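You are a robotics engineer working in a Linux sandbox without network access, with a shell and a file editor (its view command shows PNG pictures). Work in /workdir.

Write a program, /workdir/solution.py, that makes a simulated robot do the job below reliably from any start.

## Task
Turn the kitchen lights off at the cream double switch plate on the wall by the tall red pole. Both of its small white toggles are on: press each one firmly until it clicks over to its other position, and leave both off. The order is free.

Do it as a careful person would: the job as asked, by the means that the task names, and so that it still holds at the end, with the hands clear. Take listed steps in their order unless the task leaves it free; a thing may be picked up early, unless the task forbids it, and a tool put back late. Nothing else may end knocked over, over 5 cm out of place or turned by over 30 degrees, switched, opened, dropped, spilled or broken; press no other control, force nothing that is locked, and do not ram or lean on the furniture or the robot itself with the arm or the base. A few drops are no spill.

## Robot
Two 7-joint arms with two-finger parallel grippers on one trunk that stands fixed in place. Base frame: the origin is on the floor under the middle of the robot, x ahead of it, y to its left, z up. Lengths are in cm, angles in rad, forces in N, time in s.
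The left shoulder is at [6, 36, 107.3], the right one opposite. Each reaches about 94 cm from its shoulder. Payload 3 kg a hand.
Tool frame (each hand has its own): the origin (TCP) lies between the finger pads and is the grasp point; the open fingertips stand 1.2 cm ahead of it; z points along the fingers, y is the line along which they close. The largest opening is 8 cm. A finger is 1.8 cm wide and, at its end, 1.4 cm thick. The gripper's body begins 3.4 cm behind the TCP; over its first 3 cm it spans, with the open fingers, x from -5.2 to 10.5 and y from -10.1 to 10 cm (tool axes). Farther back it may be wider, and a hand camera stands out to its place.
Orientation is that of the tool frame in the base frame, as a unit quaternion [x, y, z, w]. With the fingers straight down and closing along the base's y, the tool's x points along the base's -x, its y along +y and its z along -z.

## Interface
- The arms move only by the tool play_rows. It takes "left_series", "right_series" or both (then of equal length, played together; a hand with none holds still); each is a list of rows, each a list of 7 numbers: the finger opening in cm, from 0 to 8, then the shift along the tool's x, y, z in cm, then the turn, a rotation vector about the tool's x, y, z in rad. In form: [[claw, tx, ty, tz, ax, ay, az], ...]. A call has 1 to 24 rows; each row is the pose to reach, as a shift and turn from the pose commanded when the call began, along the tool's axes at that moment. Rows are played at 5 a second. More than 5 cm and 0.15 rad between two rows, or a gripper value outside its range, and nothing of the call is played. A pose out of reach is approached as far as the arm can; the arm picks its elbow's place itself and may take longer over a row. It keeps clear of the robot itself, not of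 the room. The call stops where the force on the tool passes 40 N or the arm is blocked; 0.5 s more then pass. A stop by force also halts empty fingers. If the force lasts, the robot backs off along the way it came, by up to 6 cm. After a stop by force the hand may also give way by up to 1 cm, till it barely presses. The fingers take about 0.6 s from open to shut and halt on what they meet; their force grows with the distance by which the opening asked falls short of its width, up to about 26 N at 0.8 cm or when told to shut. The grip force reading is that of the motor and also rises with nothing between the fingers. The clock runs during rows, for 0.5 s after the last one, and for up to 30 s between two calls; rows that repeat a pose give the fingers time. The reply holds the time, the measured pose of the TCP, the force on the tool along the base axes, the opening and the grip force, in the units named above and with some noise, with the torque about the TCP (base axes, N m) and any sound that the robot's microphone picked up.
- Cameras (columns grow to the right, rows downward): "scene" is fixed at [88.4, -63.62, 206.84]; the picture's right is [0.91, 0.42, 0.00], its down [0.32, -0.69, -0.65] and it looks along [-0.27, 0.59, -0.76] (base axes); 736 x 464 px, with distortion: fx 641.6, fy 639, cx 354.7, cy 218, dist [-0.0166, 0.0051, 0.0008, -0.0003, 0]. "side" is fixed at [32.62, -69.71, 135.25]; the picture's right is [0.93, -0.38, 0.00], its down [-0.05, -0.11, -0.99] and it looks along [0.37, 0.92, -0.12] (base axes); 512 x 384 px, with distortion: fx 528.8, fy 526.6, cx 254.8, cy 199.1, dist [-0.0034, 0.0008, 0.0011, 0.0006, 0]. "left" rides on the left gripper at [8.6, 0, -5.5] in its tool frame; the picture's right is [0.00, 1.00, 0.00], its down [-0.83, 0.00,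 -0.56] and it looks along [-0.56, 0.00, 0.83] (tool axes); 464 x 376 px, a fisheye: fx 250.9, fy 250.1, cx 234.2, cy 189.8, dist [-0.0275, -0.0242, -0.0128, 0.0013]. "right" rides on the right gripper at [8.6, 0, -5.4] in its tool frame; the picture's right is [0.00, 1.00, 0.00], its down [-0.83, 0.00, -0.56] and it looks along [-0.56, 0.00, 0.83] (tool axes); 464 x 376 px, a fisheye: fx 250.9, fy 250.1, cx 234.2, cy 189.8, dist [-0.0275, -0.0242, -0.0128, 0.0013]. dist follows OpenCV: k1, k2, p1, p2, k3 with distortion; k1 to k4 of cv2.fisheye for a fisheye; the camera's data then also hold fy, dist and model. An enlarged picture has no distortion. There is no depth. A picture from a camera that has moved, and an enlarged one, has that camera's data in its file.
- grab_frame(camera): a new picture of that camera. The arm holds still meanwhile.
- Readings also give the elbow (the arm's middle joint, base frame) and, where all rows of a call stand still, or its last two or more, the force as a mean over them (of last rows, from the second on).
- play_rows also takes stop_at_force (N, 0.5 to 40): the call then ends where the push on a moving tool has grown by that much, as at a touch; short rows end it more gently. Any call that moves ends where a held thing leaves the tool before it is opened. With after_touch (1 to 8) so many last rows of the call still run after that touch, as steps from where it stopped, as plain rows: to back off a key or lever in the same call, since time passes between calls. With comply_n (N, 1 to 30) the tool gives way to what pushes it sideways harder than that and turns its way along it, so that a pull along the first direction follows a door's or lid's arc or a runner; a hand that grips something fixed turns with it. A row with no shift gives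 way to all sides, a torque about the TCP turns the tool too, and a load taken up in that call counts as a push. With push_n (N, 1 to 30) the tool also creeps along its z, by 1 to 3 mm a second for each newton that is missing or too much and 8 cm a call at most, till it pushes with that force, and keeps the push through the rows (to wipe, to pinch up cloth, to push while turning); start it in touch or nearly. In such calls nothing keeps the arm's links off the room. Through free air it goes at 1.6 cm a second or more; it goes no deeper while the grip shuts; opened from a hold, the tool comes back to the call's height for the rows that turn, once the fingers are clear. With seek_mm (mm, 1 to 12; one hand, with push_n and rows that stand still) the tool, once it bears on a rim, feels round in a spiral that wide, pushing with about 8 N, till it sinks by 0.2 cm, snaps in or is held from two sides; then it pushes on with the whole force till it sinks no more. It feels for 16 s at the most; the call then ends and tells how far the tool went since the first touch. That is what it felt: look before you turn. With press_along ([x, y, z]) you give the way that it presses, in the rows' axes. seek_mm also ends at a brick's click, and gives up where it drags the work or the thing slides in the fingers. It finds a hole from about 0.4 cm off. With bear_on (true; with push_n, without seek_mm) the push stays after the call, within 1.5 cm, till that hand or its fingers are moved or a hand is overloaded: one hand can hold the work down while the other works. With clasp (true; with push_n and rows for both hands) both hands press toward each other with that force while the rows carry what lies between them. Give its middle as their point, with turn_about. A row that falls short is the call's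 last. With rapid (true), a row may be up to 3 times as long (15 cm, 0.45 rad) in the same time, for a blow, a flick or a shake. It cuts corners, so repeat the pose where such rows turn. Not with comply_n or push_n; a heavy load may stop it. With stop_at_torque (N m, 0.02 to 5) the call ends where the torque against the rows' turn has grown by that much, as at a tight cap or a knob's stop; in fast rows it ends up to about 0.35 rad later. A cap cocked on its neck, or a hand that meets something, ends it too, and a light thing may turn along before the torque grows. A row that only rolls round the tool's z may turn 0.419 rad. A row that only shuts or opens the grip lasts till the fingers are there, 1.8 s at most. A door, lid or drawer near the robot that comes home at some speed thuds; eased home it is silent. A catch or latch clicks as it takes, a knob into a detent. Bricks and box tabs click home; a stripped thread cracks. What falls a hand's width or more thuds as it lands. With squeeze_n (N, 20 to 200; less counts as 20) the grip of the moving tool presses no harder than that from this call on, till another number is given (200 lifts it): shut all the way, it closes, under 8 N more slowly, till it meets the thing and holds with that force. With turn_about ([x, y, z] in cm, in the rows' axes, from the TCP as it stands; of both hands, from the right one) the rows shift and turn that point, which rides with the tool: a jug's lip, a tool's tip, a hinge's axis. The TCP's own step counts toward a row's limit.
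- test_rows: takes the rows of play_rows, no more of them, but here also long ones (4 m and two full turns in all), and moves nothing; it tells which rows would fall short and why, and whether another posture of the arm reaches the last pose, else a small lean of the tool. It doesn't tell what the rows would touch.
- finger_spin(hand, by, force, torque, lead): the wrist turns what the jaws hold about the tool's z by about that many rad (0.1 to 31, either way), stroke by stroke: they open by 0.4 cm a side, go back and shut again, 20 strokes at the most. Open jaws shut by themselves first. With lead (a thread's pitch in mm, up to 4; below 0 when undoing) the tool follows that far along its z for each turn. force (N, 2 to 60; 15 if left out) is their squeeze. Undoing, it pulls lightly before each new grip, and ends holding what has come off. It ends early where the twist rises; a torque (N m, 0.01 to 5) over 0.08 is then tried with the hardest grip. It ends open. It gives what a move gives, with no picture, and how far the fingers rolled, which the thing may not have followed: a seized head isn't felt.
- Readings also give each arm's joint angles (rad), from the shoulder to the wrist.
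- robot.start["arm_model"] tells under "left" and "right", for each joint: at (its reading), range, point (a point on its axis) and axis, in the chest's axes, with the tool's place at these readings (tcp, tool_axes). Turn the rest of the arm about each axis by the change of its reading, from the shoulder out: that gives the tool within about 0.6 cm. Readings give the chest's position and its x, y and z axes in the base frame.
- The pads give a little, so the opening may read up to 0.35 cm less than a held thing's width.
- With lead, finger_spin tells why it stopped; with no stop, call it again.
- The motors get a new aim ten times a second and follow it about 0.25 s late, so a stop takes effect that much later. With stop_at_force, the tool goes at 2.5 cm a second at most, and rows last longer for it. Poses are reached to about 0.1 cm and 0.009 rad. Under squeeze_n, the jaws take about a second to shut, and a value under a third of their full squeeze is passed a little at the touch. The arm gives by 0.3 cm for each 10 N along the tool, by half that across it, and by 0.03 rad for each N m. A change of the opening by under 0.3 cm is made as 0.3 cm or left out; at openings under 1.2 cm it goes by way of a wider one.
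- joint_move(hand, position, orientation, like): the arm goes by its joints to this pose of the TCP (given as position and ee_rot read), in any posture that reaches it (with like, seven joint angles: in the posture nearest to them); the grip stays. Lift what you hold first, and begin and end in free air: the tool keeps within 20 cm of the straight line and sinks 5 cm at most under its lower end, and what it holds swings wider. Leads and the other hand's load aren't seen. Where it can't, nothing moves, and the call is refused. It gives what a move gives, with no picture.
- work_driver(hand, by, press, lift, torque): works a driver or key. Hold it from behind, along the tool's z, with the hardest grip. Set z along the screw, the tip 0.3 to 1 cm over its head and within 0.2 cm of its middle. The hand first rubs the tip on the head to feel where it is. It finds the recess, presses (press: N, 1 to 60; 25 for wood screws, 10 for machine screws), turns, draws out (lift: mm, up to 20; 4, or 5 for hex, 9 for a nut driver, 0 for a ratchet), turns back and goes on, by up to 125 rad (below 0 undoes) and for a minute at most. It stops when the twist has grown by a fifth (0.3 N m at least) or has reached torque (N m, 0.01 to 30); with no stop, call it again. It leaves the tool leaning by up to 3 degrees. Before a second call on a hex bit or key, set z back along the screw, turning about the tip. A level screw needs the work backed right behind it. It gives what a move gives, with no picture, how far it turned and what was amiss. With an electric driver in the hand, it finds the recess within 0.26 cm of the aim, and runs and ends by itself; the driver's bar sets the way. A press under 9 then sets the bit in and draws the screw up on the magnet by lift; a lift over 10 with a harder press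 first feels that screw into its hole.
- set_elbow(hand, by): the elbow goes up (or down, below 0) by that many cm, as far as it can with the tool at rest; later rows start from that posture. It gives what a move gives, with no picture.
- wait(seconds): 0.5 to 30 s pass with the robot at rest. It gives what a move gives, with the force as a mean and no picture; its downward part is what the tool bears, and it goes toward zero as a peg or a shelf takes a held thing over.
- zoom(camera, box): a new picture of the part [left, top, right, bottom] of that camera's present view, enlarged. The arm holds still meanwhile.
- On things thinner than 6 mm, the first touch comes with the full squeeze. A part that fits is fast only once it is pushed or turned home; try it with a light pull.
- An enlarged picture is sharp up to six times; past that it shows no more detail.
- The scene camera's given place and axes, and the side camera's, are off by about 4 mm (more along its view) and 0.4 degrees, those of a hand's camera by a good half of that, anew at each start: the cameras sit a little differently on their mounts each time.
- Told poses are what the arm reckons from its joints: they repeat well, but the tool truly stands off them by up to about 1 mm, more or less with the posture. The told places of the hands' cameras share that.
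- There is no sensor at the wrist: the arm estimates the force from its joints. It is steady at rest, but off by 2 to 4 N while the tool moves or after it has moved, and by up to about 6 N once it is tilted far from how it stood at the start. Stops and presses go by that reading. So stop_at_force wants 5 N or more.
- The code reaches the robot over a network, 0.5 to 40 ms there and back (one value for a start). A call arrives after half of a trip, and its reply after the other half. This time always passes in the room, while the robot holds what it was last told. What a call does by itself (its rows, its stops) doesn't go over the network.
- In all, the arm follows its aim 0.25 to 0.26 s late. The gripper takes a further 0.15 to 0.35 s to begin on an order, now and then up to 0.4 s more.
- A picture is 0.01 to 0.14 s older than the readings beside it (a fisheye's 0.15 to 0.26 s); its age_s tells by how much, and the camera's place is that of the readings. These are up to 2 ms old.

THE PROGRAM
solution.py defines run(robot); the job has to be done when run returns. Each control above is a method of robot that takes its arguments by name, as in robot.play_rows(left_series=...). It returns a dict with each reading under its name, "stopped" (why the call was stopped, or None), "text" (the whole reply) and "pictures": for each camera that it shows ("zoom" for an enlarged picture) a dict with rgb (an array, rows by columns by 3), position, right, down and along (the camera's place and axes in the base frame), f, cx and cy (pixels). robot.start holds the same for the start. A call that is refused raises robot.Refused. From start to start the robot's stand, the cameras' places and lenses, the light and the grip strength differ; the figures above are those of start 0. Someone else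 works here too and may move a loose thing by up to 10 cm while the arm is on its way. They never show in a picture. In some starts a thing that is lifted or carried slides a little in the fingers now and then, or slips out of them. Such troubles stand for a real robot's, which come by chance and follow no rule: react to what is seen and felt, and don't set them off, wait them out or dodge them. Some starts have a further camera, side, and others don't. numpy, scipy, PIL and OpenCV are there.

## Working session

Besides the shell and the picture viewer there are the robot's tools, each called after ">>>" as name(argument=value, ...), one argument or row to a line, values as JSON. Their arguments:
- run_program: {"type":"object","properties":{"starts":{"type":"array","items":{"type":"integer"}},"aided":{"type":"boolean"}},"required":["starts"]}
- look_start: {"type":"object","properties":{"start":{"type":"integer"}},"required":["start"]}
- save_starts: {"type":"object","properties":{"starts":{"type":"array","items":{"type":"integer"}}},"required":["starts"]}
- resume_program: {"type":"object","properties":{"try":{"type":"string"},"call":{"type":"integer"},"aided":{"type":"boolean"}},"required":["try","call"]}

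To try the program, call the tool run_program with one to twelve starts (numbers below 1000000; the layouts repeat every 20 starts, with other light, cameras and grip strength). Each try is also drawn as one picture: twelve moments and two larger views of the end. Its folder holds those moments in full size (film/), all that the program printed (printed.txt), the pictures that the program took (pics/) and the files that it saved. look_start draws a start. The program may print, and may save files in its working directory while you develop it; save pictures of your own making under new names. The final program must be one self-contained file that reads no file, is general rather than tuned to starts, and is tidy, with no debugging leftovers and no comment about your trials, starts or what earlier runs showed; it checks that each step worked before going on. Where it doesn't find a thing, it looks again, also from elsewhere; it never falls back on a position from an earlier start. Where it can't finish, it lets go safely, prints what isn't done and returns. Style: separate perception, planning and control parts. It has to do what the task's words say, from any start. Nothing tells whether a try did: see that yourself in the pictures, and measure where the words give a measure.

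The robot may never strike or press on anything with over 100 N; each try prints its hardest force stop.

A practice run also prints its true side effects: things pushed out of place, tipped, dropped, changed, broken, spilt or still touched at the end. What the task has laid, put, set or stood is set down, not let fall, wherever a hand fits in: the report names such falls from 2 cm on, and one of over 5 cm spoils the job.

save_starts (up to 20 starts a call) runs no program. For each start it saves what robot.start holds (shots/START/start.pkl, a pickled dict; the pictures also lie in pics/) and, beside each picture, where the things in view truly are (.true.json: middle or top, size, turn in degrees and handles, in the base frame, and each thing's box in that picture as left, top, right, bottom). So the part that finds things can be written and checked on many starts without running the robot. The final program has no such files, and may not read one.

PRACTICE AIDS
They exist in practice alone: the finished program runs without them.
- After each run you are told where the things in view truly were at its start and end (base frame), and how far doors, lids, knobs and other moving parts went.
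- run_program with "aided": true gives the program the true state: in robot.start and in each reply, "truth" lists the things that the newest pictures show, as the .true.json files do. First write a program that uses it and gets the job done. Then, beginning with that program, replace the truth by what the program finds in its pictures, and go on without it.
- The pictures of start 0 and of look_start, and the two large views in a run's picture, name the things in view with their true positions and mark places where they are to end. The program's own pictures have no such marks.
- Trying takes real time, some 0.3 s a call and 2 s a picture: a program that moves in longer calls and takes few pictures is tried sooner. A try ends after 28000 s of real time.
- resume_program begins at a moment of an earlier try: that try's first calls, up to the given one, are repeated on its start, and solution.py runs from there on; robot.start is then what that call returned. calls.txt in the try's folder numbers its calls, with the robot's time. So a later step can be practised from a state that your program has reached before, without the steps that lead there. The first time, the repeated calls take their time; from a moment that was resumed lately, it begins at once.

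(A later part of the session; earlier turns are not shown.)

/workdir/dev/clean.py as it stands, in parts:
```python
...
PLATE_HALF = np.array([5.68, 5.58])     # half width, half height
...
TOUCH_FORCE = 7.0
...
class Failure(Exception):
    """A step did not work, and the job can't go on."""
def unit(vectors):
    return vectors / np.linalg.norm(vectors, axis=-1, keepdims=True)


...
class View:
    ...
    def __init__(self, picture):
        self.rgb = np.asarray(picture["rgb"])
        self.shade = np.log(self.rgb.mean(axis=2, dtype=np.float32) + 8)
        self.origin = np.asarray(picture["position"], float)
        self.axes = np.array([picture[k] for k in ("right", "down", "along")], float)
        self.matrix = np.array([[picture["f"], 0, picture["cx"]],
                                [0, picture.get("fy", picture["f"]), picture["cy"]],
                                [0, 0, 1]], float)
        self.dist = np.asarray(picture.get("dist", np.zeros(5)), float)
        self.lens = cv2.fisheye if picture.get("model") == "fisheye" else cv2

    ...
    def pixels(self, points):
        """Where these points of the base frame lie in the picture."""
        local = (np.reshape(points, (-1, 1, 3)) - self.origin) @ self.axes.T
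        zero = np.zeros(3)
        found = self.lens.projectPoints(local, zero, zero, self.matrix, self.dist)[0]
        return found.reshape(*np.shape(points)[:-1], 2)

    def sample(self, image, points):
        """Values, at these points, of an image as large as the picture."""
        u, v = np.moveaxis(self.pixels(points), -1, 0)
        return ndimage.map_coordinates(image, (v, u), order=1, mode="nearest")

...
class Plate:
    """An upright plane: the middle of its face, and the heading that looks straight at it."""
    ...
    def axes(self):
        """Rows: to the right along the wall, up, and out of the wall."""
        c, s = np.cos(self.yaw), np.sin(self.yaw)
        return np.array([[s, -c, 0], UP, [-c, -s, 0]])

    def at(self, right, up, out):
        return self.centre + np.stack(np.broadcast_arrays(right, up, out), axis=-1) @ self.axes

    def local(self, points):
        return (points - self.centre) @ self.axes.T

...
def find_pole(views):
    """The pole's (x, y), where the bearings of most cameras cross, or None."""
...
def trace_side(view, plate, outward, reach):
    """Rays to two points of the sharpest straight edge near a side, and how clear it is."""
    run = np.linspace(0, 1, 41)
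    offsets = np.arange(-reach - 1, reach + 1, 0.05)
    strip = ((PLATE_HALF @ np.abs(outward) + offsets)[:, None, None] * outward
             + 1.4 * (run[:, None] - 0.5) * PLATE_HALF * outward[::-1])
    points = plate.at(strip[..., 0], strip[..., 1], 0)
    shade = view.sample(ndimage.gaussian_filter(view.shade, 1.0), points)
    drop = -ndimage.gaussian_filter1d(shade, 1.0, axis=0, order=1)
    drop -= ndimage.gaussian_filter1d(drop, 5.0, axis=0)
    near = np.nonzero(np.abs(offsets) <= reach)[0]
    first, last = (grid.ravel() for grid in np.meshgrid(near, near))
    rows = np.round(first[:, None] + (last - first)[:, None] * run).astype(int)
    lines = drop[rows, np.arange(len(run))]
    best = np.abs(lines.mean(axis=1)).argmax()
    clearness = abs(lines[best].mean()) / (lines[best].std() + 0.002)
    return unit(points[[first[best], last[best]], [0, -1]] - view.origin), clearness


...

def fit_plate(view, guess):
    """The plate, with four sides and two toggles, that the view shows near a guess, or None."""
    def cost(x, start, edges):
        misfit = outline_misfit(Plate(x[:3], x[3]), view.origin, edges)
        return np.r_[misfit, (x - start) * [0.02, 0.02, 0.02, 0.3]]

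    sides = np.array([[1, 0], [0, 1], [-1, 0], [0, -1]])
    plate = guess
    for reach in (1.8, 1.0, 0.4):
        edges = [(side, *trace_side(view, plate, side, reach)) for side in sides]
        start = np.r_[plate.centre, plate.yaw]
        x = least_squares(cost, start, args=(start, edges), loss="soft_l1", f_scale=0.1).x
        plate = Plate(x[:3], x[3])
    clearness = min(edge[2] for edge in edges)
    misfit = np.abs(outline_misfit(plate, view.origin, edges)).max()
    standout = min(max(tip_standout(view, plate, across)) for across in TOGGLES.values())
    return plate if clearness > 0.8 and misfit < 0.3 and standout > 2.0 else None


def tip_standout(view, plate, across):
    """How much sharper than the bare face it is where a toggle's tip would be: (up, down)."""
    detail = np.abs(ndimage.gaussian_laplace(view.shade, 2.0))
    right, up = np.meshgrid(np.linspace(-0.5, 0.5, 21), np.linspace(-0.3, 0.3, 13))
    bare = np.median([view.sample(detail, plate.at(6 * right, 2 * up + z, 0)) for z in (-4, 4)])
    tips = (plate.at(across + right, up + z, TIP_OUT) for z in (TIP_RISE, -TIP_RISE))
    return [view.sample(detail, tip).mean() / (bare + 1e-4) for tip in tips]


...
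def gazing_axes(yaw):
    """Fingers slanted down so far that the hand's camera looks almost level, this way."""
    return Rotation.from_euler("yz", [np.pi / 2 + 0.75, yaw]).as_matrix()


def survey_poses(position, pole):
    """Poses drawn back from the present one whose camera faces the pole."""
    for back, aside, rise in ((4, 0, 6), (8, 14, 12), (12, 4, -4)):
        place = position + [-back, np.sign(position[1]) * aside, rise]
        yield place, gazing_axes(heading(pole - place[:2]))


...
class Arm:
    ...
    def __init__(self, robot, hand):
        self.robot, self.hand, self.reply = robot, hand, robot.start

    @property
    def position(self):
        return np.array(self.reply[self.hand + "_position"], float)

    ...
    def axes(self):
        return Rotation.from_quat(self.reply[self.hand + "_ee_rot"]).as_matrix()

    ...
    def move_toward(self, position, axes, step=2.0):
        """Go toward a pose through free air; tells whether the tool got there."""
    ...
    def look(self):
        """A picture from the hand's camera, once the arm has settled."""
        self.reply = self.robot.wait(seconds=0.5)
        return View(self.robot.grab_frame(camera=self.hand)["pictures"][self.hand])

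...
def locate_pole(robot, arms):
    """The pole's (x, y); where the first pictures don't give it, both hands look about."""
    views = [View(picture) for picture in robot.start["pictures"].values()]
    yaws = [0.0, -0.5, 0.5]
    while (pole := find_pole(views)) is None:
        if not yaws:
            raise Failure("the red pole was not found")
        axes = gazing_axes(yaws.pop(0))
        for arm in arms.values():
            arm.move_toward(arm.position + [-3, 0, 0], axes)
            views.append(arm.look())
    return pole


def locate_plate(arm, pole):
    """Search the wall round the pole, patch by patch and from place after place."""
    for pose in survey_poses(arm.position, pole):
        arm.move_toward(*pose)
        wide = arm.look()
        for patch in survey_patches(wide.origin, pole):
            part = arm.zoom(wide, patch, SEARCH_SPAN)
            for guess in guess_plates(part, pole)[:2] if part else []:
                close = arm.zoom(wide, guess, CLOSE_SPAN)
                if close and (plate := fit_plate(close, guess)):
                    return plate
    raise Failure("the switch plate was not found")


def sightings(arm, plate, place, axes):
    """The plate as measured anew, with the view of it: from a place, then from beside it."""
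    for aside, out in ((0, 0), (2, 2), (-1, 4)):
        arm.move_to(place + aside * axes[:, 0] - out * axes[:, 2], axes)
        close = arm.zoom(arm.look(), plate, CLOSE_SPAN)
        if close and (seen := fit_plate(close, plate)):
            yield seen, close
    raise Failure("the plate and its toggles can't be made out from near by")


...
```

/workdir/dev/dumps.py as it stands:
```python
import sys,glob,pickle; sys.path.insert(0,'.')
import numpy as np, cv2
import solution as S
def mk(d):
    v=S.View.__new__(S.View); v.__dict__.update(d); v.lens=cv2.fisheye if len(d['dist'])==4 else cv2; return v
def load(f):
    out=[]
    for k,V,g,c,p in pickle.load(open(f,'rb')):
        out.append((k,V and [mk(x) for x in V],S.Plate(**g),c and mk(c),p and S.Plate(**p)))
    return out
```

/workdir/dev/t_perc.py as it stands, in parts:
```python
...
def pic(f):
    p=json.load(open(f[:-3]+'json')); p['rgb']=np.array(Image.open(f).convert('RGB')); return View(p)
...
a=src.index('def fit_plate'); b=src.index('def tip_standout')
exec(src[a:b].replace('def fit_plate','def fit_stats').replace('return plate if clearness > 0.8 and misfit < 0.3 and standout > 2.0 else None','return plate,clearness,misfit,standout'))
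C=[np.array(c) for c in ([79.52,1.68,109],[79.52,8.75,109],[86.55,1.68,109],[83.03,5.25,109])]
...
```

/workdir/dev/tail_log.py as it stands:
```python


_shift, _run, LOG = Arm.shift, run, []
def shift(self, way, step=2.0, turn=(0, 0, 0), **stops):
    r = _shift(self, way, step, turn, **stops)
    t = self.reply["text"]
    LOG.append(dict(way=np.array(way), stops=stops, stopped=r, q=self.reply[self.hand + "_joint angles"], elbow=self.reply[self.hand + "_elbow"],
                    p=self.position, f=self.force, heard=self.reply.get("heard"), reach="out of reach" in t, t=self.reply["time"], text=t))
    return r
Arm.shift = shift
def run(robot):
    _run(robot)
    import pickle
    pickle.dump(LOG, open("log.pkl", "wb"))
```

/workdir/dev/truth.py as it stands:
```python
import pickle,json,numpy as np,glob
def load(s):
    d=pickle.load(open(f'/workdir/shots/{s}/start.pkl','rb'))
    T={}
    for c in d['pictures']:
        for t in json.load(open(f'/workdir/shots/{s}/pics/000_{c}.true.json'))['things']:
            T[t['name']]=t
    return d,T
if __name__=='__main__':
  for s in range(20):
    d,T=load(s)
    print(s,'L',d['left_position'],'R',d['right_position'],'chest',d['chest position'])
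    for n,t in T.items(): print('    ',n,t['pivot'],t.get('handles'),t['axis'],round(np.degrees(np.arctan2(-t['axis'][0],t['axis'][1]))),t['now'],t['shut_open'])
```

>>> run_program(
  starts=[20,21,22,23,24,25,26,27,28,29,31,32],
  aided=true,
)

```text
start 20: the program ran to its end; ended at 12 s after 32 calls; force stops 0; side effects: none; picture: runs/011_start20/film.png
truly, at the start (base frame, cm): front kitchen light switch middle [77.3, 2.7, 109.4], turned to 25.0 degrees (shut -25.0, open 25.0); back kitchen light switch middle [80.5, -0.5, 109.4], turned to 25.0 degrees (shut -25.0, open 25.0); laser switch middle [75.5, -25.8, 97.2], turned to -25.0 degrees (shut -25.0, open 25.0)
truly, at the end (base frame, cm): front kitchen light switch middle [77.3, 2.7, 109.4], turned to 25.0 degrees (shut -25.0, open 25.0); back kitchen light switch middle [80.5, -0.5, 109.4], turned to 25.0 degrees (shut -25.0, open 25.0)
truly, parts that move: front kitchen light switch turns from -25 (shut) to 25 (open) degrees: 25 at the start, 25 to 25 on the way, 25 at the end; back kitchen light switch turns from -25 (shut) to 25 (open) degrees: 25 at the start, 25 to 25 on the way, 25 at the end; laser switch turns from -25 (shut) to 25 (open) degrees: -25 at the start, -25 to -25 on the way, -25 at the end
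pose 0 True [0.168, -0.833, 0.106, 2.365, 0.037, 0.789, 0.065] 
pose 1 True [0.33, -0.941, -0.284, 2.201, 0.066, 1.084, -0.408] 
pose 2 True [0.187, -1.22, 0.052, 2.789, 0.101, 0.752, -0.066]

start 21: the program ran to its end; ended at 12 s after 33 calls; force stops 0; side effects: none; picture: runs/011_start21/film.png
truly, at the start (base frame, cm): front kitchen light switch middle [77.3, 9.8, 109.4], turned to 25.0 degrees (shut -25.0, open 25.0); back kitchen light switch middle [80.5, 6.5, 109.4], turned to 25.0 degrees (shut -25.0, open 25.0); line laser middle [75.0, -19.2, 91.8], turned to 0.0 degrees (shut -80.0, open 60.0)
truly, at the end (base frame, cm): front kitchen light switch middle [77.3, 9.8, 109.4], turned to 25.0 degrees (shut -25.0, open 25.0); back kitchen light switch middle [80.5, 6.5, 109.4], turned to 25.0 degrees (shut -25.0, open 25.0); line laser middle [75.0, -19.2, 91.8], turned to 0.0 degrees (shut -80.0, open 60.0)
truly, parts that move: front kitchen light switch turns from -25 (shut) to 25 (open) degrees: 25 at the start, 25 to 25 on the way, 25 at the end; back kitchen light switch turns from -25 (shut) to 25 (open) degrees: 25 at the start, 25 to 25 on the way, 25 at the end; line laser turns from -80 (shut) to 60 (open) degrees: 0 at the start, 0 to 0 on the way, 0 at the end; laser switch turns from -25 (shut) to 25 (open) degrees: -25 at the start, -25 to -25 on the way, -25 at the end
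pose 0 True [0.248, -0.506, -0.155, 2.149, 0.419, 0.798, -0.703] 
pose 1 True [0.293, -0.511, -0.485, 1.888, 0.454, 1.25, -1.04] 
pose 2 True [0.171, -0.791, -0.162, 2.583, 0.469, 0.672, -0.831]

start 22: the program ran to its end; ended at 12 s after 29 calls; force stops 0; side effects: none; picture: runs/011_start22/film.png
truly, at the start (base frame, cm): front kitchen light switch middle [84.3, 2.7, 109.4], turned to 25.0 degrees (shut -25.0, open 25.0); back kitchen light switch middle [87.6, -0.5, 109.4], turned to 25.0 degrees (shut -25.0, open 25.0)
truly, at the end (base frame, cm): front kitchen light switch middle [84.3, 2.7, 109.4], turned to 25.0 degrees (shut -25.0, open 25.0); back kitchen light switch middle [87.6, -0.5, 109.4], turned to 25.0 degrees (shut -25.0, open 25.0)
truly, parts that move: front kitchen light switch turns from -25 (shut) to 25 (open) degrees: 25 at the start, 25 to 25 on the way, 25 at the end; back kitchen light switch turns from -25 (shut) to 25 (open) degrees: 25 at the start, 25 to 25 on the way, 25 at the end
pose 0 True [0.201, -0.881, 0.197, 2.208, -0.093, 1.018, 0.335] 
pose 1 True [0.351, -0.997, -0.15, 2.087, -0.063, 1.225, -0.099] 
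pose 2 True [0.26, -1.292, 0.159, 2.632, -0.026, 0.997, 0.248]

start 23: the program ran to its end; ended at 12 s after 33 calls; force stops 0; side effects: none; picture: runs/011_start23/film.png
truly, at the start (base frame, cm): front kitchen light switch middle [80.8, 6.3, 109.4], turned to 25.0 degrees (shut -25.0, open 25.0); back kitchen light switch middle [84.1, 3.0, 109.4], turned to 25.0 degrees (shut -25.0, open 25.0); laser switch middle [79.0, -22.2, 97.2], turned to -25.0 degrees (shut -25.0, open 25.0)
truly, at the end (base frame, cm): front kitchen light switch middle [80.8, 6.3, 109.4], turned to 25.0 degrees (shut -25.0, open 25.0); back kitchen light switch middle [84.1, 3.0, 109.4], turned to 25.0 degrees (shut -25.0, open 25.0)
truly, parts that move: front kitchen light switch turns from -25 (shut) to 25 (open) degrees: 25 at the start, 25 to 25 on the way, 25 at the end; back kitchen light switch turns from -25 (shut) to 25 (open) degrees: 25 at the start, 25 to 25 on the way, 25 at the end; laser switch turns from -25 (shut) to 25 (open) degrees: -25 at the start, -25 to -25 on the way, -25 at the end
pose 0 True [0.22, -0.627, -0.166, 2.178, 0.311, 0.846, -0.576] 
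pose 1 True [0.311, -0.602, -0.517, 1.866, 0.347, 1.288, -0.915] 
pose 2 True [0.126, -0.932, -0.192, 2.597, 0.34, 0.766, -0.698]

start 24: the program ran to its end; ended at 11 s after 33 calls; force stops 0; side effects: none; picture: runs/011_start24/film.png
truly, at the start (base frame, cm): front kitchen light switch middle [77.3, 2.7, 109.4], turned to 25.0 degrees (shut -25.0, open 25.0); back kitchen light switch middle [80.5, -0.5, 109.4], turned to 25.0 degrees (shut -25.0, open 25.0)
truly, at the end (base frame, cm): front kitchen light switch middle [77.3, 2.7, 109.4], turned to 25.0 degrees (shut -25.0, open 25.0); back kitchen light switch middle [80.5, -0.5, 109.4], turned to 25.0 degrees (shut -25.0, open 25.0)
truly, parts that move: front kitchen light switch turns from -25 (shut) to 25 (open) degrees: 25 at the start, 25 to 25 on the way, 25 at the end; back kitchen light switch turns from -25 (shut) to 25 (open) degrees: 25 at the start, 25 to 25 on the way, 25 at the end
pose 0 True [0.187, -0.918, 0.143, 2.185, -0.016, 1.059, 0.176] 
pose 1 True [0.34, -0.99, -0.199, 2.007, 0.003, 1.3, -0.232] 
pose 2 True [0.208, -1.333, 0.103, 2.594, 0.051, 1.065, 0.075]

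start 25: the program ran to its end; ended at 12 s after 34 calls; force stops 0; side effects: none; picture: runs/011_start25/film.png
truly, at the start (base frame, cm): front kitchen light switch middle [77.3, 9.8, 109.4], turned to 25.0 degrees (shut -25.0, open 25.0); back kitchen light switch middle [80.5, 6.6, 109.4], turned to 25.0 degrees (shut -25.0, open 25.0)
truly, at the end (base frame, cm): front kitchen light switch middle [77.3, 9.8, 109.4], turned to 25.0 degrees (shut -25.0, open 25.0); back kitchen light switch middle [80.5, 6.6, 109.4], turned to 25.0 degrees (shut -25.0, open 25.0)
truly, parts that move: front kitchen light switch turns from -25 (shut) to 25 (open) degrees: 25 at the start, 25 to 25 on the way, 25 at the end; back kitchen light switch turns from -25 (shut) to 25 (open) degrees: 25 at the start, 25 to 25 on the way, 25 at the end
pose 0 True [0.307, -0.742, 0.206, 2.114, -0.157, 0.991, 0.41] 
pose 1 True [0.473, -0.916, -0.133, 2.047, -0.073, 1.18, -0.054] 
pose 2 True [0.367, -1.138, 0.183, 2.569, -0.077, 0.915, 0.333]

start 26: the program ran to its end; ended at 12 s after 31 calls; force stops 0; side effects: none; picture: runs/011_start26/film.png
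truly, at the start (base frame, cm): front kitchen light switch middle [84.3, 2.7, 109.4], turned to 25.0 degrees (shut -25.0, open 25.0); back kitchen light switch middle [87.6, -0.5, 109.4], turned to 25.0 degrees (shut -25.0, open 25.0)
truly, at the end (base frame, cm): front kitchen light switch middle [84.3, 2.7, 109.4], turned to 25.0 degrees (shut -25.0, open 25.0); back kitchen light switch middle [87.6, -0.5, 109.4], turned to 25.0 degrees (shut -25.0, open 25.0)
truly, parts that move: front kitchen light switch turns from -25 (shut) to 25 (open) degrees: 25 at the start, 25 to 25 on the way, 25 at the end; back kitchen light switch turns from -25 (shut) to 25 (open) degrees: 25 at the start, 25 to 25 on the way, 25 at the end
pose 0 True [0.152, -0.792, 0.031, 2.173, 0.073, 0.942, -0.063] 
pose 1 True [0.298, -0.817, -0.326, 1.93, 0.12, 1.257, -0.483] 
pose 2 True [0.124, -1.168, -0.017, 2.599, 0.124, 0.899, -0.195]

start 27: the program ran to its end; ended at 12 s after 37 calls; force stops 0; side effects: none; picture: runs/011_start27/film.png
truly, at the start (base frame, cm): front kitchen light switch middle [80.8, 6.3, 109.4], turned to 25.0 degrees (shut -25.0, open 25.0); back kitchen light switch middle [84.1, 3.0, 109.4], turned to 25.0 degrees (shut -25.0, open 25.0); laser switch middle [79.0, -22.2, 97.2], turned to -25.0 degrees (shut -25.0, open 25.0)
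truly, at the end (base frame, cm): front kitchen light switch middle [80.8, 6.3, 109.4], turned to 25.0 degrees (shut -25.0, open 25.0); back kitchen light switch middle [84.1, 3.0, 109.4], turned to 25.0 degrees (shut -25.0, open 25.0)
truly, parts that move: front kitchen light switch turns from -25 (shut) to 25 (open) degrees: 25 at the start, 25 to 25 on the way, 25 at the end; back kitchen light switch turns from -25 (shut) to 25 (open) degrees: 25 at the start, 25 to 25 on the way, 25 at the end; laser switch turns from -25 (shut) to 25 (open) degrees: -25 at the start, -25 to -25 on the way, -25 at the end
pose 0 True [0.215, -0.557, -0.051, 2.143, 0.216, 0.763, -0.332] 
pose 1 True [0.323, -0.6, -0.408, 1.908, 0.311, 1.164, -0.764] 
pose 2 True [0.164, -0.866, -0.068, 2.581, 0.288, 0.654, -0.468]

start 28: the program ran to its end; ended at 20 s after 146 calls; force stops 0; side effects: none; picture: runs/011_start28/film.png
truly, at the start (base frame, cm): front kitchen light switch middle [77.3, 2.7, 109.4], turned to 25.0 degrees (shut -25.0, open 25.0); back kitchen light switch middle [80.5, -0.5, 109.4], turned to 25.0 degrees (shut -25.0, open 25.0)
truly, at the end (base frame, cm): front kitchen light switch middle [77.3, 2.7, 109.4], turned to 25.0 degrees (shut -25.0, open 25.0); back kitchen light switch middle [80.5, -0.5, 109.4], turned to 25.0 degrees (shut -25.0, open 25.0)
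truly, parts that move: front kitchen light switch turns from -25 (shut) to 25 (open) degrees: 25 at the start, 25 to 25 on the way, 25 at the end; back kitchen light switch turns from -25 (shut) to 25 (open) degrees: 25 at the start, 25 to 25 on the way, 25 at the end
pose 0 True [0.201, -0.962, 0.162, 2.327, -0.035, 0.967, 0.23] full
pose 1 True [0.351, -1.075, -0.199, 2.185, -0.031, 1.203, -0.201] full
pose 2 True [0.25, -1.393, 0.12, 2.738, 0.023, 0.981, 0.138] full

start 29: the program ran to its end; ended at 20 s after 136 calls; force stops 0; side effects: none; picture: runs/011_start29/film.png
truly, at the start (base frame, cm): front kitchen light switch middle [77.3, 9.8, 109.4], turned to 25.0 degrees (shut -25.0, open 25.0); back kitchen light switch middle [80.5, 6.6, 109.4], turned to 25.0 degrees (shut -25.0, open 25.0); laser switch middle [75.5, -18.7, 97.2], turned to -25.0 degrees (shut -25.0, open 25.0)
truly, at the end (base frame, cm): front kitchen light switch middle [77.3, 9.8, 109.4], turned to 25.0 degrees (shut -25.0, open 25.0); back kitchen light switch middle [80.5, 6.6, 109.4], turned to 25.0 degrees (shut -25.0, open 25.0)
truly, parts that move: front kitchen light switch turns from -25 (shut) to 25 (open) degrees: 25 at the start, 25 to 25 on the way, 25 at the end; back kitchen light switch turns from -25 (shut) to 25 (open) degrees: 25 at the start, 25 to 25 on the way, 25 at the end; laser switch turns from -25 (shut) to 25 (open) degrees: -25 at the start, -25 to -25 on the way, -25 at the end
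pose 0 True [0.316, -0.775, 0.229, 2.279, -0.194, 0.869, 0.494] full
pose 1 True [0.518, -1.004, -0.148, 2.25, -0.133, 1.068, 0.002] full
pose 2 True [0.393, -1.162, 0.215, 2.721, -0.108, 0.799, 0.421] full

start 31: the program ran to its end; ended at 12 s after 39 calls; force stops 0; side effects: none; picture: runs/011_start31/film.png
truly, at the start (base frame, cm): front kitchen light switch middle [80.8, 6.3, 109.4], turned to 25.0 degrees (shut -25.0, open 25.0); back kitchen light switch middle [84.1, 3.0, 109.4], turned to 25.0 degrees (shut -25.0, open 25.0)
truly, at the end (base frame, cm): front kitchen light switch middle [80.8, 6.3, 109.4], turned to 25.0 degrees (shut -25.0, open 25.0); back kitchen light switch middle [84.1, 3.0, 109.4], turned to 25.0 degrees (shut -25.0, open 25.0)
truly, parts that move: front kitchen light switch turns from -25 (shut) to 25 (open) degrees: 25 at the start, 25 to 25 on the way, 25 at the end; back kitchen light switch turns from -25 (shut) to 25 (open) degrees: 25 at the start, 25 to 25 on the way, 25 at the end
pose 0 True [0.19, -0.862, 0.089, 2.361, 0.061, 0.822, 0.01] 
pose 1 True [0.321, -0.965, -0.274, 2.192, 0.073, 1.122, -0.405] 
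pose 2 True [0.192, -1.262, 0.045, 2.779, 0.115, 0.806, -0.103]

start 32: the program ran to its end; ended at 12 s after 31 calls; force stops 0; side effects: none; picture: runs/011_start32/film.png
truly, at the start (base frame, cm): front kitchen light switch middle [77.3, 9.8, 109.4], turned to 25.0 degrees (shut -25.0, open 25.0); back kitchen light switch middle [80.5, 6.6, 109.4], turned to 25.0 degrees (shut -25.0, open 25.0)
truly, at the end (base frame, cm): front kitchen light switch middle [77.3, 9.8, 109.4], turned to 25.0 degrees (shut -25.0, open 25.0); back kitchen light switch middle [80.5, 6.6, 109.4], turned to 25.0 degrees (shut -25.0, open 25.0)
truly, parts that move: front kitchen light switch turns from -25 (shut) to 25 (open) degrees: 25 at the start, 25 to 25 on the way, 25 at the end; back kitchen light switch turns from -25 (shut) to 25 (open) degrees: 25 at the start, 25 to 25 on the way, 25 at the end
pose 0 True [0.318, -0.656, 0.079, 2.101, -0.077, 0.883, 0.173] 
pose 1 True [0.475, -0.796, -0.264, 1.974, 0.035, 1.15, -0.307] 
pose 2 True [0.319, -1.028, 0.059, 2.564, -0.005, 0.787, 0.079]
```

```bash
cd /workdir && cp dev/clean.py solution.py && cat > dev/t_search.py <<'E'
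import sys; sys.path.insert(0,'dev')
from dumps import *
from solution import *
np.set_printoptions(precision=2,suppress=True,linewidth=200)
src=open('solution.py').read()
a=src.index('def fit_plate'); b=src.index('def tip_standout')
import re
exec(re.sub(r'return plate if .*','return plate,clearness,misfit,standout',src[a:b].replace('def fit_plate','def fit_stats')))
C=[np.array(c) for c in ([79.52,1.68,109],[79.52,8.75,109],[86.55,1.68,109],[83.03,5.25,109])]
good,bad=[],[]
for f in sorted(glob.glob('runs/011_*/search.pkl')):
    pole,out=pickle.load(open(f,'rb')); c=min(C,key=lambda c:np.linalg.norm(c[:2]+[5.85,-17.6]-pole)); P=Plate(c,np.pi/4); seq=[]
    for n,k,g,v in out:
        if v is None: continue
        v=mk(v); v.shade=np.log(v.rgb.mean(axis=2,dtype=np.float32)+8); g=Plate(**g)
        p,*st=fit_stats(v,g); ok=fit_plate(v,g) is not None; e=P.local(p.centre); true=np.linalg.norm(e)<4
        (good if true else bad).append([*st,*e,np.degrees(p.yaw)-45,*P.local(g.centre),np.degrees(g.yaw)-45,ok,n,k])
        if k<5: seq.append(f'{n}.{k}'+('+' if ok and true else '!!' if ok else '?' if true else '-'))
    print(f.split('/')[1],' '.join(seq))
good,bad=np.array(good),np.array(bad); A=good[good[:,11]==1]
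print(len(good),len(A),'true: clear misfit standout | fit err | guess err\n',A.min(0),'\n',A.max(0))
print('true but refused\n',good[good[:,11]==0])
print(len(bad),'false, clearest\n',bad[np.argsort(-bad[:,0])[:8]])
E
python dev/t_search.py; python dev/t_perc.py 007 010 | tail -12
```

```text
011_start20 0.0- 0.1+ 0.1- 0.2- 0.3- 0.3- 1.0- 1.0- 1.1+ 1.1- 2.1+ 2.1-
011_start21 0.0+ 0.0- 0.1+ 0.1- 0.3+ 0.4- 1.0+ 1.0- 1.1+ 1.1- 1.2- 2.1+ 2.1-
011_start22 0.1+ 0.1- 0.3- 0.3- 1.0- 1.1+ 1.1- 2.1+ 2.1-
011_start23 0.0- 0.0+ 0.1+ 0.1- 0.3+ 0.3- 0.4- 0.4- 1.0+ 1.1+ 1.1- 2.1+ 2.1-
011_start24 0.1+ 0.1- 0.2- 0.3- 0.3- 1.1+ 1.1- 2.0- 2.0- 2.1+ 2.1- 2.2- 2.2-
011_start25 0.0- 0.1+ 0.1- 0.3- 0.3- 1.0- 1.0- 1.1+ 1.1- 2.0- 2.1+ 2.1- 2.2- 2.2-
011_start26 0.0- 0.1+ 0.1- 0.3- 0.3- 1.1+ 1.1- 2.0- 2.0- 2.1+ 2.1-
011_start27 0.0- 0.1+ 0.1- 0.2- 0.2- 0.3+ 0.3- 1.0+ 1.0- 1.1+ 1.1- 1.2- 1.2- 2.0- 2.0- 2.1+ 2.1-
011_start28 0.0- 0.0- 0.1+ 0.1- 0.2- 0.2- 1.0- 1.1+ 1.1- 1.2- 1.3- 1.4- 1.4- 2.1+ 2.1- 2.2- 2.3-
011_start29 0.1+ 0.1- 1.0- 1.1+ 1.1- 1.3- 1.4- 2.1+ 2.1- 2.4-
011_start31 0.0- 0.0- 0.1+ 0.1- 0.2- 0.2- 0.3- 0.3- 0.4- 1.0- 1.0- 1.1+ 1.1- 1.2- 1.2- 2.0- 2.1+ 2.1- 2.2-
011_start32 0.0- 0.1+ 0.1- 0.2- 0.3- 1.0+ 1.0- 1.1+ 1.1- 2.1+ 2.1-
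54 54 true: clear misfit standout | fit err | guess err
 [  3.85   0.    10.1   -0.79  -0.03   0.11  -1.22  -3.65  -4.81 -14.29  -3.12   1.     0.     0.  ] 
 [ 6.88  0.12 16.55  0.67  0.86  1.5   1.05  0.83  4.59  7.81  5.99  1.    2.   21.  ]
true but refused
 []
192 false, clearest
 [[  0.5    0.51   1.47  33.28  13.95  34.54  -0.98  30.06  13.8   38.07 -43.38   0.     1.     2.  ]
 [  0.47   0.23   0.86  11.37  -1.42  20.31  14.15  16.46  -3.25  14.4    1.96   0.     2.     2.  ]
 [  0.46   0.42   2.57  42.34  22.12   8.06  -6.8   40.92  23.1   11.91  19.79   0.     1.     2.  ]
 [  0.46   0.73   1.15  30.47  17.93  -0.91 -24.72  30.05  19.72   0.31  11.45   0.     0.     0.  ]
 [  0.46   0.4    1.    27.78  22.29   3.12 -26.13  25.56  24.32   8.03  14.94   0.     1.     0.  ]
 [  0.45   0.4    0.74   9.79  45.73  36.28 -21.83   8.27  45.    37.19 -47.87   0.     1.    20.  ]
 [  0.45   0.4    4.57  25.2   21.39   2.47  17.38  24.39  20.89   1.08  18.72   0.     0.     0.  ]
 [  0.44   0.25   0.92  -8.56  13.02  35.3    7.61 -10.46  11.29  32.01 -10.29   0.     2.     1.  ]]
1 24 right up out yaw | clear misfit standout | lean
  min [-0.52 -0.15 -0.35 -0.35  2.96  0.   10.93  7.19  7.13] 
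  max [ 0.12  0.42  0.54  0.59  8.42  0.05 14.77 11.57 10.64]
2 24 right up out yaw | clear misfit standout | lean
  min [-0.49 -0.25 -0.5  -0.74  2.7   0.    8.05  4.19  5.52] 
  max [ 0.11  0.3   0.29 -0.01  5.79  0.05 12.81  6.95  8.31]
3 21 right up out yaw | clear misfit standout | lean
  min [-0.48 -0.28 -0.52 -0.7   0.98  0.    7.52  5.83  5.29] 
  max [ 0.13  0.32  0.29  0.01  5.88  0.05 13.85 10.44  8.48]
4 21 right up out yaw | clear misfit standout | lean
  min [-0.46 -0.27 -0.56 -1.25  3.02  0.    9.41  6.87  6.57] 
  max [ 0.26  0.29  0.25  1.49  5.58  0.07 16.38 11.61 15.23]
```

```bash
cd /workdir && cat > dev/t_low.py <<'E'
import sys; sys.argv=['x']
exec(open('dev/t_perc.py').read().split("rows={}")[0])
T=[]
for d in sorted(glob.glob('runs/007_*')+glob.glob('runs/010_*')):
    fs=sorted(glob.glob(d+'/pics/*.png')); pole=find_pole([pic(f) for f in fs if '/000_' in f]); c=min(C,key=lambda c:np.linalg.norm(c[:2]+[5.85,-17.6]-pole)); P=Plate(c,np.pi/4)
    z=[f for f in fs if 'zoom' in f]
    if len([f for f in fs if '_right' in f])<6: continue
    for f in z[-3:]:
        v=pic(f); p,*st=fit_stats(v,P); T.append((st[0],f,v,p))
T.sort(key=lambda t:t[0]); ims=[]
for c,f,v,p in T[:3]:
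    print(f,c,[round(float(trace_side(v,p,s,.4)[1]),2) for s in np.array([[1,0],[0,1],[-1,0],[0,-1]])])
    im=np.zeros((520,520,3),np.uint8); im[:v.rgb.shape[0],:v.rgb.shape[1]]=v.rgb[:520,:520]
    for u in v.pixels(p.at(np.array([1,1,-1,-1])*5.68,np.array([1,-1,1,-1])*5.58,0)): cv2.circle(im,tuple(u.astype(int).tolist()),2,(255,0,0),-1)
    ims.append(im)
Image.fromarray(np.hstack(ims)).save('dev/v.png')
E
python dev/t_low.py
```

```text
runs/010_start11/pics/040_zoom.png 0.9838836 [0.98, 4.29, 7.25, 7.24]
runs/010_start5/pics/034_zoom.png 2.5020492 [2.5, 6.14, 12.06, 6.98]
runs/007_start5707/pics/038_zoom.png 2.6959598 [2.7, 4.99, 8.83, 7.8]
```

View /workdir/dev/v.png

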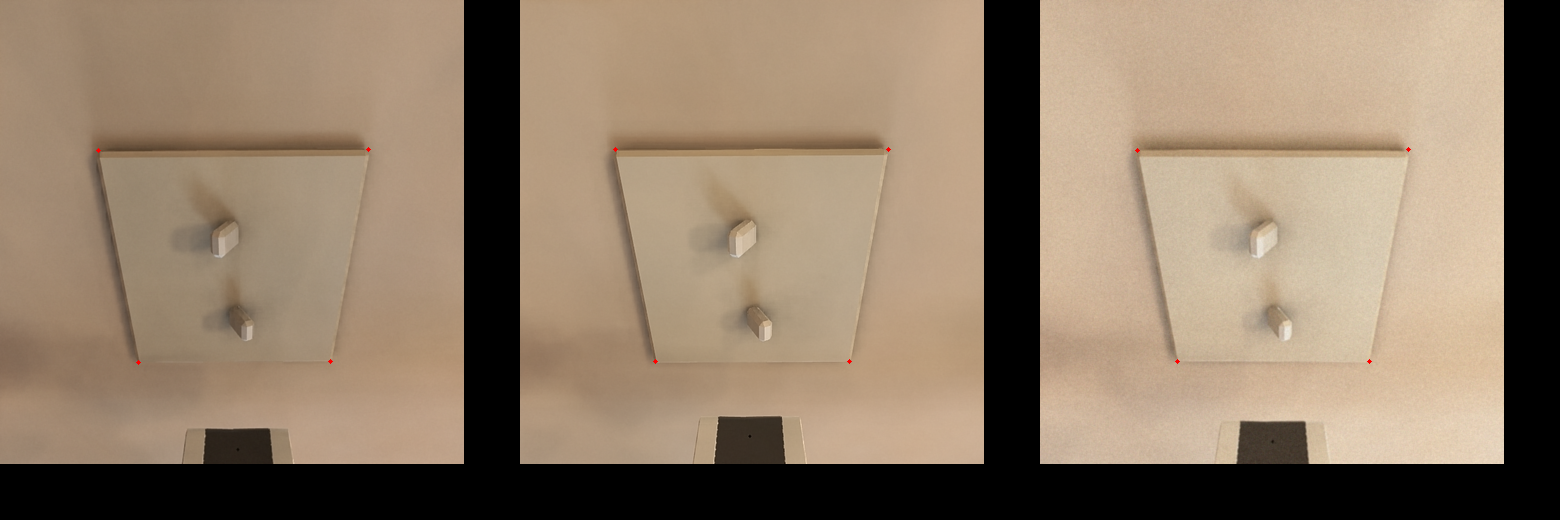

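```bash
cd /workdir && cat > dev/t_hue.py <<'E'
import sys; sys.argv=['x']; sys.path.insert(0,'dev')
exec(open('dev/t_perc.py').read().split("rows={}")[0])
from dumps import mk
import pickle
data=[]
for d in sorted(glob.glob('runs/007_*')+glob.glob('runs/010_*')+glob.glob('runs/006_*')):
    fs=sorted(glob.glob(d+'/pics/*.png')); pole=find_pole([pic(f) for f in fs if '/000_' in f]); c=min(C,key=lambda c:np.linalg.norm(c[:2]+[5.85,-17.6]-pole)); P=Plate(c,np.pi/4)
    for f in fs:
        if 'zoom' in f:
            v=pic(f); o=P.local(v.origin)[2]
            if o<29: data.append(('near' if o<20 else 'far',v,P,P))
for f in sorted(glob.glob('runs/011_*/search.pkl')):
    pole,out=pickle.load(open(f,'rb')); c=min(C,key=lambda c:np.linalg.norm(c[:2]+[5.85,-17.6]-pole)); P=Plate(c,np.pi/4)
    for n,k,g,v in out:
        if v is None: continue
        v=mk(v); v.shade=np.log(v.rgb.mean(axis=2,dtype=np.float32)+8); g=Plate(**g)
        data.append(('survey' if np.linalg.norm(P.local(fit_stats(v,g)[0].centre))<4 else 'false',v,g,P))
def make(K):
    def trace_side(view, plate, outward, reach):
        run = np.linspace(0, 1, 41)
        offsets = np.arange(-reach - 1, reach + 1, 0.05)
        strip = ((PLATE_HALF @ np.abs(outward) + offsets)[:, None, None] * outward
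                 + 1.4 * (run[:, None] - 0.5) * PLATE_HALF * outward[::-1])
        points = plate.at(strip[..., 0], strip[..., 1], 0)
        hue = np.log((view.rgb[...,1]+8.)/(view.rgb[...,0]+8.))
        looks = view.sample(ndimage.gaussian_filter(view.shade, 1.0), points)+1j*K*view.sample(ndimage.gaussian_filter(hue, 1.0), points)
        drop = ndimage.gaussian_filter1d(looks, 1.0, axis=0, order=1)
        drop -= ndimage.gaussian_filter1d(drop, 5.0, axis=0)
        near = np.nonzero(np.abs(offsets) <= reach)[0]
        first, last = (grid.ravel() for grid in np.meshgrid(near, near))
        rows = np.round(first[:, None] + (last - first)[:, None] * run).astype(int)
        lines = drop[rows, np.arange(len(run))]
        best = np.abs(lines.mean(axis=1)).argmax()
        clearness = abs(lines[best].mean()) / (lines[best].std() + 0.002)
        return unit(points[[first[best], last[best]], [0, -1]] - view.origin), clearness
    return trace_side
rng=np.random.default_rng(0)
for K in (0,1,1.5,2.5):
    trace_side=make(K); R={}
    for tag,v,g,P in data:
        if tag in('near','far'): g=Plate(g.centre+rng.normal(size=3)*.3,g.yaw+rng.normal()*.02)
        p,*st=fit_stats(v,g); R.setdefault(tag,[]).append([*st,*P.local(p.centre),np.degrees(p.yaw)-45])
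    print('K',K)
    for t,r in R.items():
        r=np.array(r); print(f'  {t:7s}{len(r):4d} clear',np.percentile(r[:,0],[0,5,50,100]),'misfit',r[:,1].max().round(2),'mean',r[:,3:].mean(0),'sd',r[:,3:].std(0))
E
python dev/t_hue.py
```

```text
K 0
  far      30 clear [2.99 3.27 5.9  8.01] misfit 0.06 mean [-0.18  0.16  0.13  0.06] sd [0.16 0.16 0.2  0.29]
  near     84 clear [0.97 2.58 3.51 5.9 ] misfit 0.07 mean [-0.13  0.07 -0.06 -0.24] sd [0.17 0.15 0.21 0.54]
  false   192 clear [0.07 0.12 0.2  0.5 ] misfit 0.8 mean [  9.58  13.39  27.95 -33.59] sd [12.94 15.47 16.47 39.55]
  survey   54 clear [3.85 4.32 5.4  6.88] misfit 0.12 mean [-0.16  0.48  0.76  0.04] sd [0.35 0.2  0.29 0.42]
K 1
  far      30 clear [3.05 3.38 5.89 7.93] misfit 0.05 mean [-0.18  0.17  0.14  0.16] sd [0.16 0.16 0.2  0.28]
  near     84 clear [1.18 2.63 3.48 6.39] misfit 0.07 mean [-0.13  0.07 -0.07 -0.26] sd [0.16 0.15 0.21 0.54]
  false   192 clear [0.04 0.11 0.21 0.54] misfit 0.73 mean [  9.56  13.46  28.14 -32.92] sd [12.79 15.61 16.3  40.39]
  survey   54 clear [3.85 4.38 5.44 6.88] misfit 0.12 mean [-0.16  0.48  0.76  0.03] sd [0.36 0.2  0.3  0.42]
K 1.5
  far      30 clear [3.18 3.48 5.72 7.22] misfit 0.05 mean [-0.18  0.16  0.13  0.02] sd [0.16 0.16 0.2  0.31]
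  near     84 clear [1.38 2.72 3.58 5.82] misfit 0.06 mean [-0.12  0.07 -0.07 -0.24] sd [0.16 0.15 0.21 0.57]
  false   192 clear [0.04 0.12 0.21 0.54] misfit 0.76 mean [  9.6   13.3   28.19 -32.25] sd [12.84 15.43 16.   40.32]
  survey   54 clear [4.04 4.51 5.38 7.09] misfit 0.12 mean [-0.16  0.48  0.76 -0.  ] sd [0.35 0.2  0.3  0.45]
K 2.5
  far      30 clear [3.21 3.6  5.43 7.06] misfit 0.06 mean [-0.18  0.16  0.13 -0.06] sd [0.16 0.16 0.21 0.24]
  near     84 clear [1.84 2.64 3.49 5.75] misfit 0.06 mean [-0.12  0.07 -0.07 -0.28] sd [0.17 0.15 0.21 0.6 ]
  false   192 clear [0.05 0.14 0.23 0.55] misfit 0.89 mean [  9.46  13.54  28.11 -32.82] sd [12.62 15.22 16.34 40.6 ]
  survey   54 clear [4.15 4.42 5.23 7.01] misfit 0.12 mean [-0.16  0.48  0.76  0.  ] sd [0.35 0.19 0.3  0.44]
```

```bash
cd /workdir && python - <<'E'
s=open('solution.py').read()
s=s.replace('''        self.shade = np.log(self.rgb.mean(axis=2, dtype=np.float32) + 8)
''','''        self.shade = np.log(self.rgb.mean(axis=2, dtype=np.float32) + 8)
        self.hue = 2.5 * np.log((self.rgb[..., 1] + 8.0) / (self.rgb[..., 0] + 8.0))
''')
a=s.index('    shade = view.sample(ndimage.gaussian_filter(view.shade, 1.0), points)'); b=s.index('    return unit(points[[first')
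s=s[:a]+'''    colour = np.stack([view.sample(ndimage.gaussian_filter(image, 1.0), points)
                       for image in (view.shade, view.hue)], axis=-1)
    change = ndimage.gaussian_filter1d(colour, 1.0, axis=0, order=1)
    change -= ndimage.gaussian_filter1d(change, 5.0, axis=0)
    near = np.nonzero(np.abs(offsets) <= reach)[0]
    first, last = (grid.ravel() for grid in np.meshgrid(near, near))
    rows = np.round(first[:, None] + (last - first)[:, None] * run).astype(int)
    lines = change[rows, np.arange(len(run))]
    strength = np.linalg.norm(lines.mean(axis=1), axis=1)
    best = strength.argmax()
    clearness = strength[best] / (np.linalg.norm(lines[best].std(axis=0)) + 0.002)
'''+s[b:]
s=s.replace("misfit < 0.3 and standout > 2.0","misfit < 0.3 and standout > 3.0")
s=s.replace("((0, 0), (2, 2), (-1, 4))","((0, 0), (2, 3), (-1, 8))")
open('solution.py','w').write(s)
E
cp solution.py dev/clean.py
python dev/t_perc.py 007 010 | tail -12
python - <<'E'
import sys,os; sys.path.insert(0,'dev')
from truth import *
D=[]
for s in sorted(map(int,os.listdir('shots'))):
    d,T=load(s); p=T['front kitchen light switch']['pivot']; w=lambda q:(p[0]+p[1]-q[0]-q[1])/2**.5
    D.append((w(d['left_position']),w(d['right_position']),s,*d['right_position']))
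D=np.array(D); print('left hand to wall',D[np.argsort(D[:,0])[:5]][:,[0,2]].round(1).tolist()); print('right',D[:,1].min(), D[:,3:].min(0),D[:,3:].max(0))
worst=[int(x) for x in D[np.argsort(D[:,0])[:3],2]]
plan={worst[0]:'nopole',worst[1]:'hide',worst[2]:'nopole'}
rest=[s for s in range(20,40) if s not in plan]
for s,k in zip(rest,['hide','pose1','pose1','pose2','pose2','pose2','miss','sight','noface']): plan[s]=k
print(plan)
table=[(load(s)[0]['right_position'],k) for s,k in plan.items()]
open('dev/tail_fall.py','w').write(open('dev/tail_log.py').read()+f'''
TABLE = {table!r}
_run2 = run
def run(robot):
    global find_pole, survey_poses, PRESS_GAPS, fit_plate, guess_plates, TOUCH_FORCE, feel_face
    case = min(TABLE, key=lambda t: np.linalg.norm(np.subtract(t[0], robot.start["right_position"])))[1]
    print("case", case)
    fp, sp, ff, gp = find_pole, survey_poses, fit_plate, guess_plates
    n0 = len(robot.start["pictures"]); state = dict(pose=-1, n=0)
    if case == "hide":
        def find_pole(views):
            p = fp(views[n0:]); print("pole", len(views) - n0, p, fp(views)); return p
    if case == "nopole":
        def find_pole(views):
            print("pole", fp(views[n0:]), fp(views)); return None
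    if case in ("pose1", "pose2"):
        def survey_poses(*a):
            for k, p in enumerate(sp(*a)):
                state["pose"] = k; yield p
        import types
        spat = survey_patches
        globals()["survey_patches"] = lambda *a: spat(*a) if state["pose"] >= int(case[-1]) else []
    if case == "miss":
        PRESS_GAPS = (2.3,) + PRESS_GAPS[1:]
    if case == "sight":
        def fit_plate(view, guess):
            if guess.local(view.origin)[2] < 36 and np.linalg.norm(view.axes[2][2]) < 0.05:
                state["n"] += 1
                if state["n"] % 3: return None
            return ff(view, guess)
    if case == "noface":
        def feel_face(arm, plate): raise Failure("test")
    _run2(robot)
''')
E
cat dev/clean.py dev/tail_fall.py > solution.py; python -c "import solution"
```

```text
runs/007_start5000 [3, 1, 1, 1, 1] guess [] [] 0
left hand to wall [[8.1, 16.0], [8.2, 28.0], [8.6, 12.0], [9.1, 443.0], [9.2, 22.0]]
right 35.355339059327385 [ 41.21 -34.44 127.89] [ 63.58 -12.91 138.65]
{16: 'nopole', 28: 'hide', 12: 'nopole', 20: 'hide', 21: 'pose1', 22: 'pose1', 23: 'pose2', 24: 'pose2', 25: 'pose2', 26: 'miss', 27: 'sight', 29: 'noface'}Traceback (most recent call last):
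  File "/workdir/dev/t_perc.py", line 24, in <module>
    v=pic(x[-1]); p,*st=fit_stats(v,g[0] if k==0 and g else P)
                  ^^^^^
TypeError: cannot unpack non-iterable Plate object
```

```bash
cd /workdir && python - <<'E'
s=open('dev/clean.py').read()
s=s.replace('''        self.robot, self.hand, self.reply = robot, hand, robot.start
''','''        self.robot, self.hand, self.reply = robot, hand, robot.start
        self.home = self.position
''')
s=s.replace('''        axes = gazing_axes(yaws.pop(0))
        for arm in arms.values():
            arm.move_toward(arm.position + [-3, 0, 0], axes)
            views.append(arm.look())
''','''        yaw = yaws.pop(0)
        for arm in arms.values():
            arm.move_toward(lookout_place(arm.home), arm.axes)
            arm.move_toward(lookout_place(arm.home), gazing_axes(yaw))
            views.append(arm.look())
''')
s=s.replace('''def survey_poses(position, pole):
    """Poses drawn back from the present one whose camera faces the pole."""
    for back, aside, rise in ((4, 0, 6), (8, 14, 12), (12, 4, -4)):
        place = position + [-back, np.sign(position[1]) * aside, rise]
''','''def lookout_place(home):
    """A place drawn back from where a hand began, so that it has room to turn."""
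    return home + [-10, 0, 0]


def survey_poses(home, pole):
    """Poses drawn back from where a hand began, with its camera facing the pole."""
    for back, aside, rise in ((4, 0, 6), (8, 14, 12), (10, 4, 0)):
        place = home + [-back, np.sign(home[1]) * aside, rise]
''')
s=s.replace("survey_poses(arm.position, pole)","survey_poses(arm.home, pole)")
open('dev/clean.py','w').write(s); open('solution.py','w').write(s)
t=open('dev/t_perc.py').read()
t=t.replace("exec(src[a:b].replace('def fit_plate','def fit_stats').replace('return plate if clearness > 0.8 and misfit < 0.3 and standout > 2.0 else None','return plate,clearness,misfit,standout'))","exec(re.sub(r'return plate if .*','return plate,clearness,misfit,standout',src[a:b].replace('def fit_plate','def fit_stats')))")
open('dev/t_perc.py','w').write(t)
E
python dev/t_perc.py 010 | tail -12; cat dev/clean.py dev/tail_fall.py > solution.py; python -c "import solution"
```

```text
1 12 right up out yaw | clear misfit standout | lean
  min [-0.45 -0.12 -0.35 -0.18  3.71  0.   11.38  8.3   7.13] 
  max [ 0.09  0.4   0.42  0.54  7.54  0.05 15.11 11.59 10.63]
2 12 right up out yaw | clear misfit standout | lean
  min [-0.45 -0.25 -0.5  -0.87  2.74  0.    9.    4.52  5.55] 
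  max [ 0.03  0.31  0.16 -0.09  5.17  0.05 12.68  6.95  7.69]
3 12 right up out yaw | clear misfit standout | lean
  min [-0.43 -0.28 -0.52 -0.69  1.86  0.    8.73  6.32  5.56] 
  max [ 0.05  0.32  0.14 -0.2   4.85  0.05 13.85 10.44  8.48]
4 12 right up out yaw | clear misfit standout | lean
  min [-0.4  -0.26 -0.55 -0.89  2.48  0.    9.41  6.87  7.76] 
  max [ 0.22  0.29  0.12  1.49  4.51  0.07 16.61 11.63 15.23]
```

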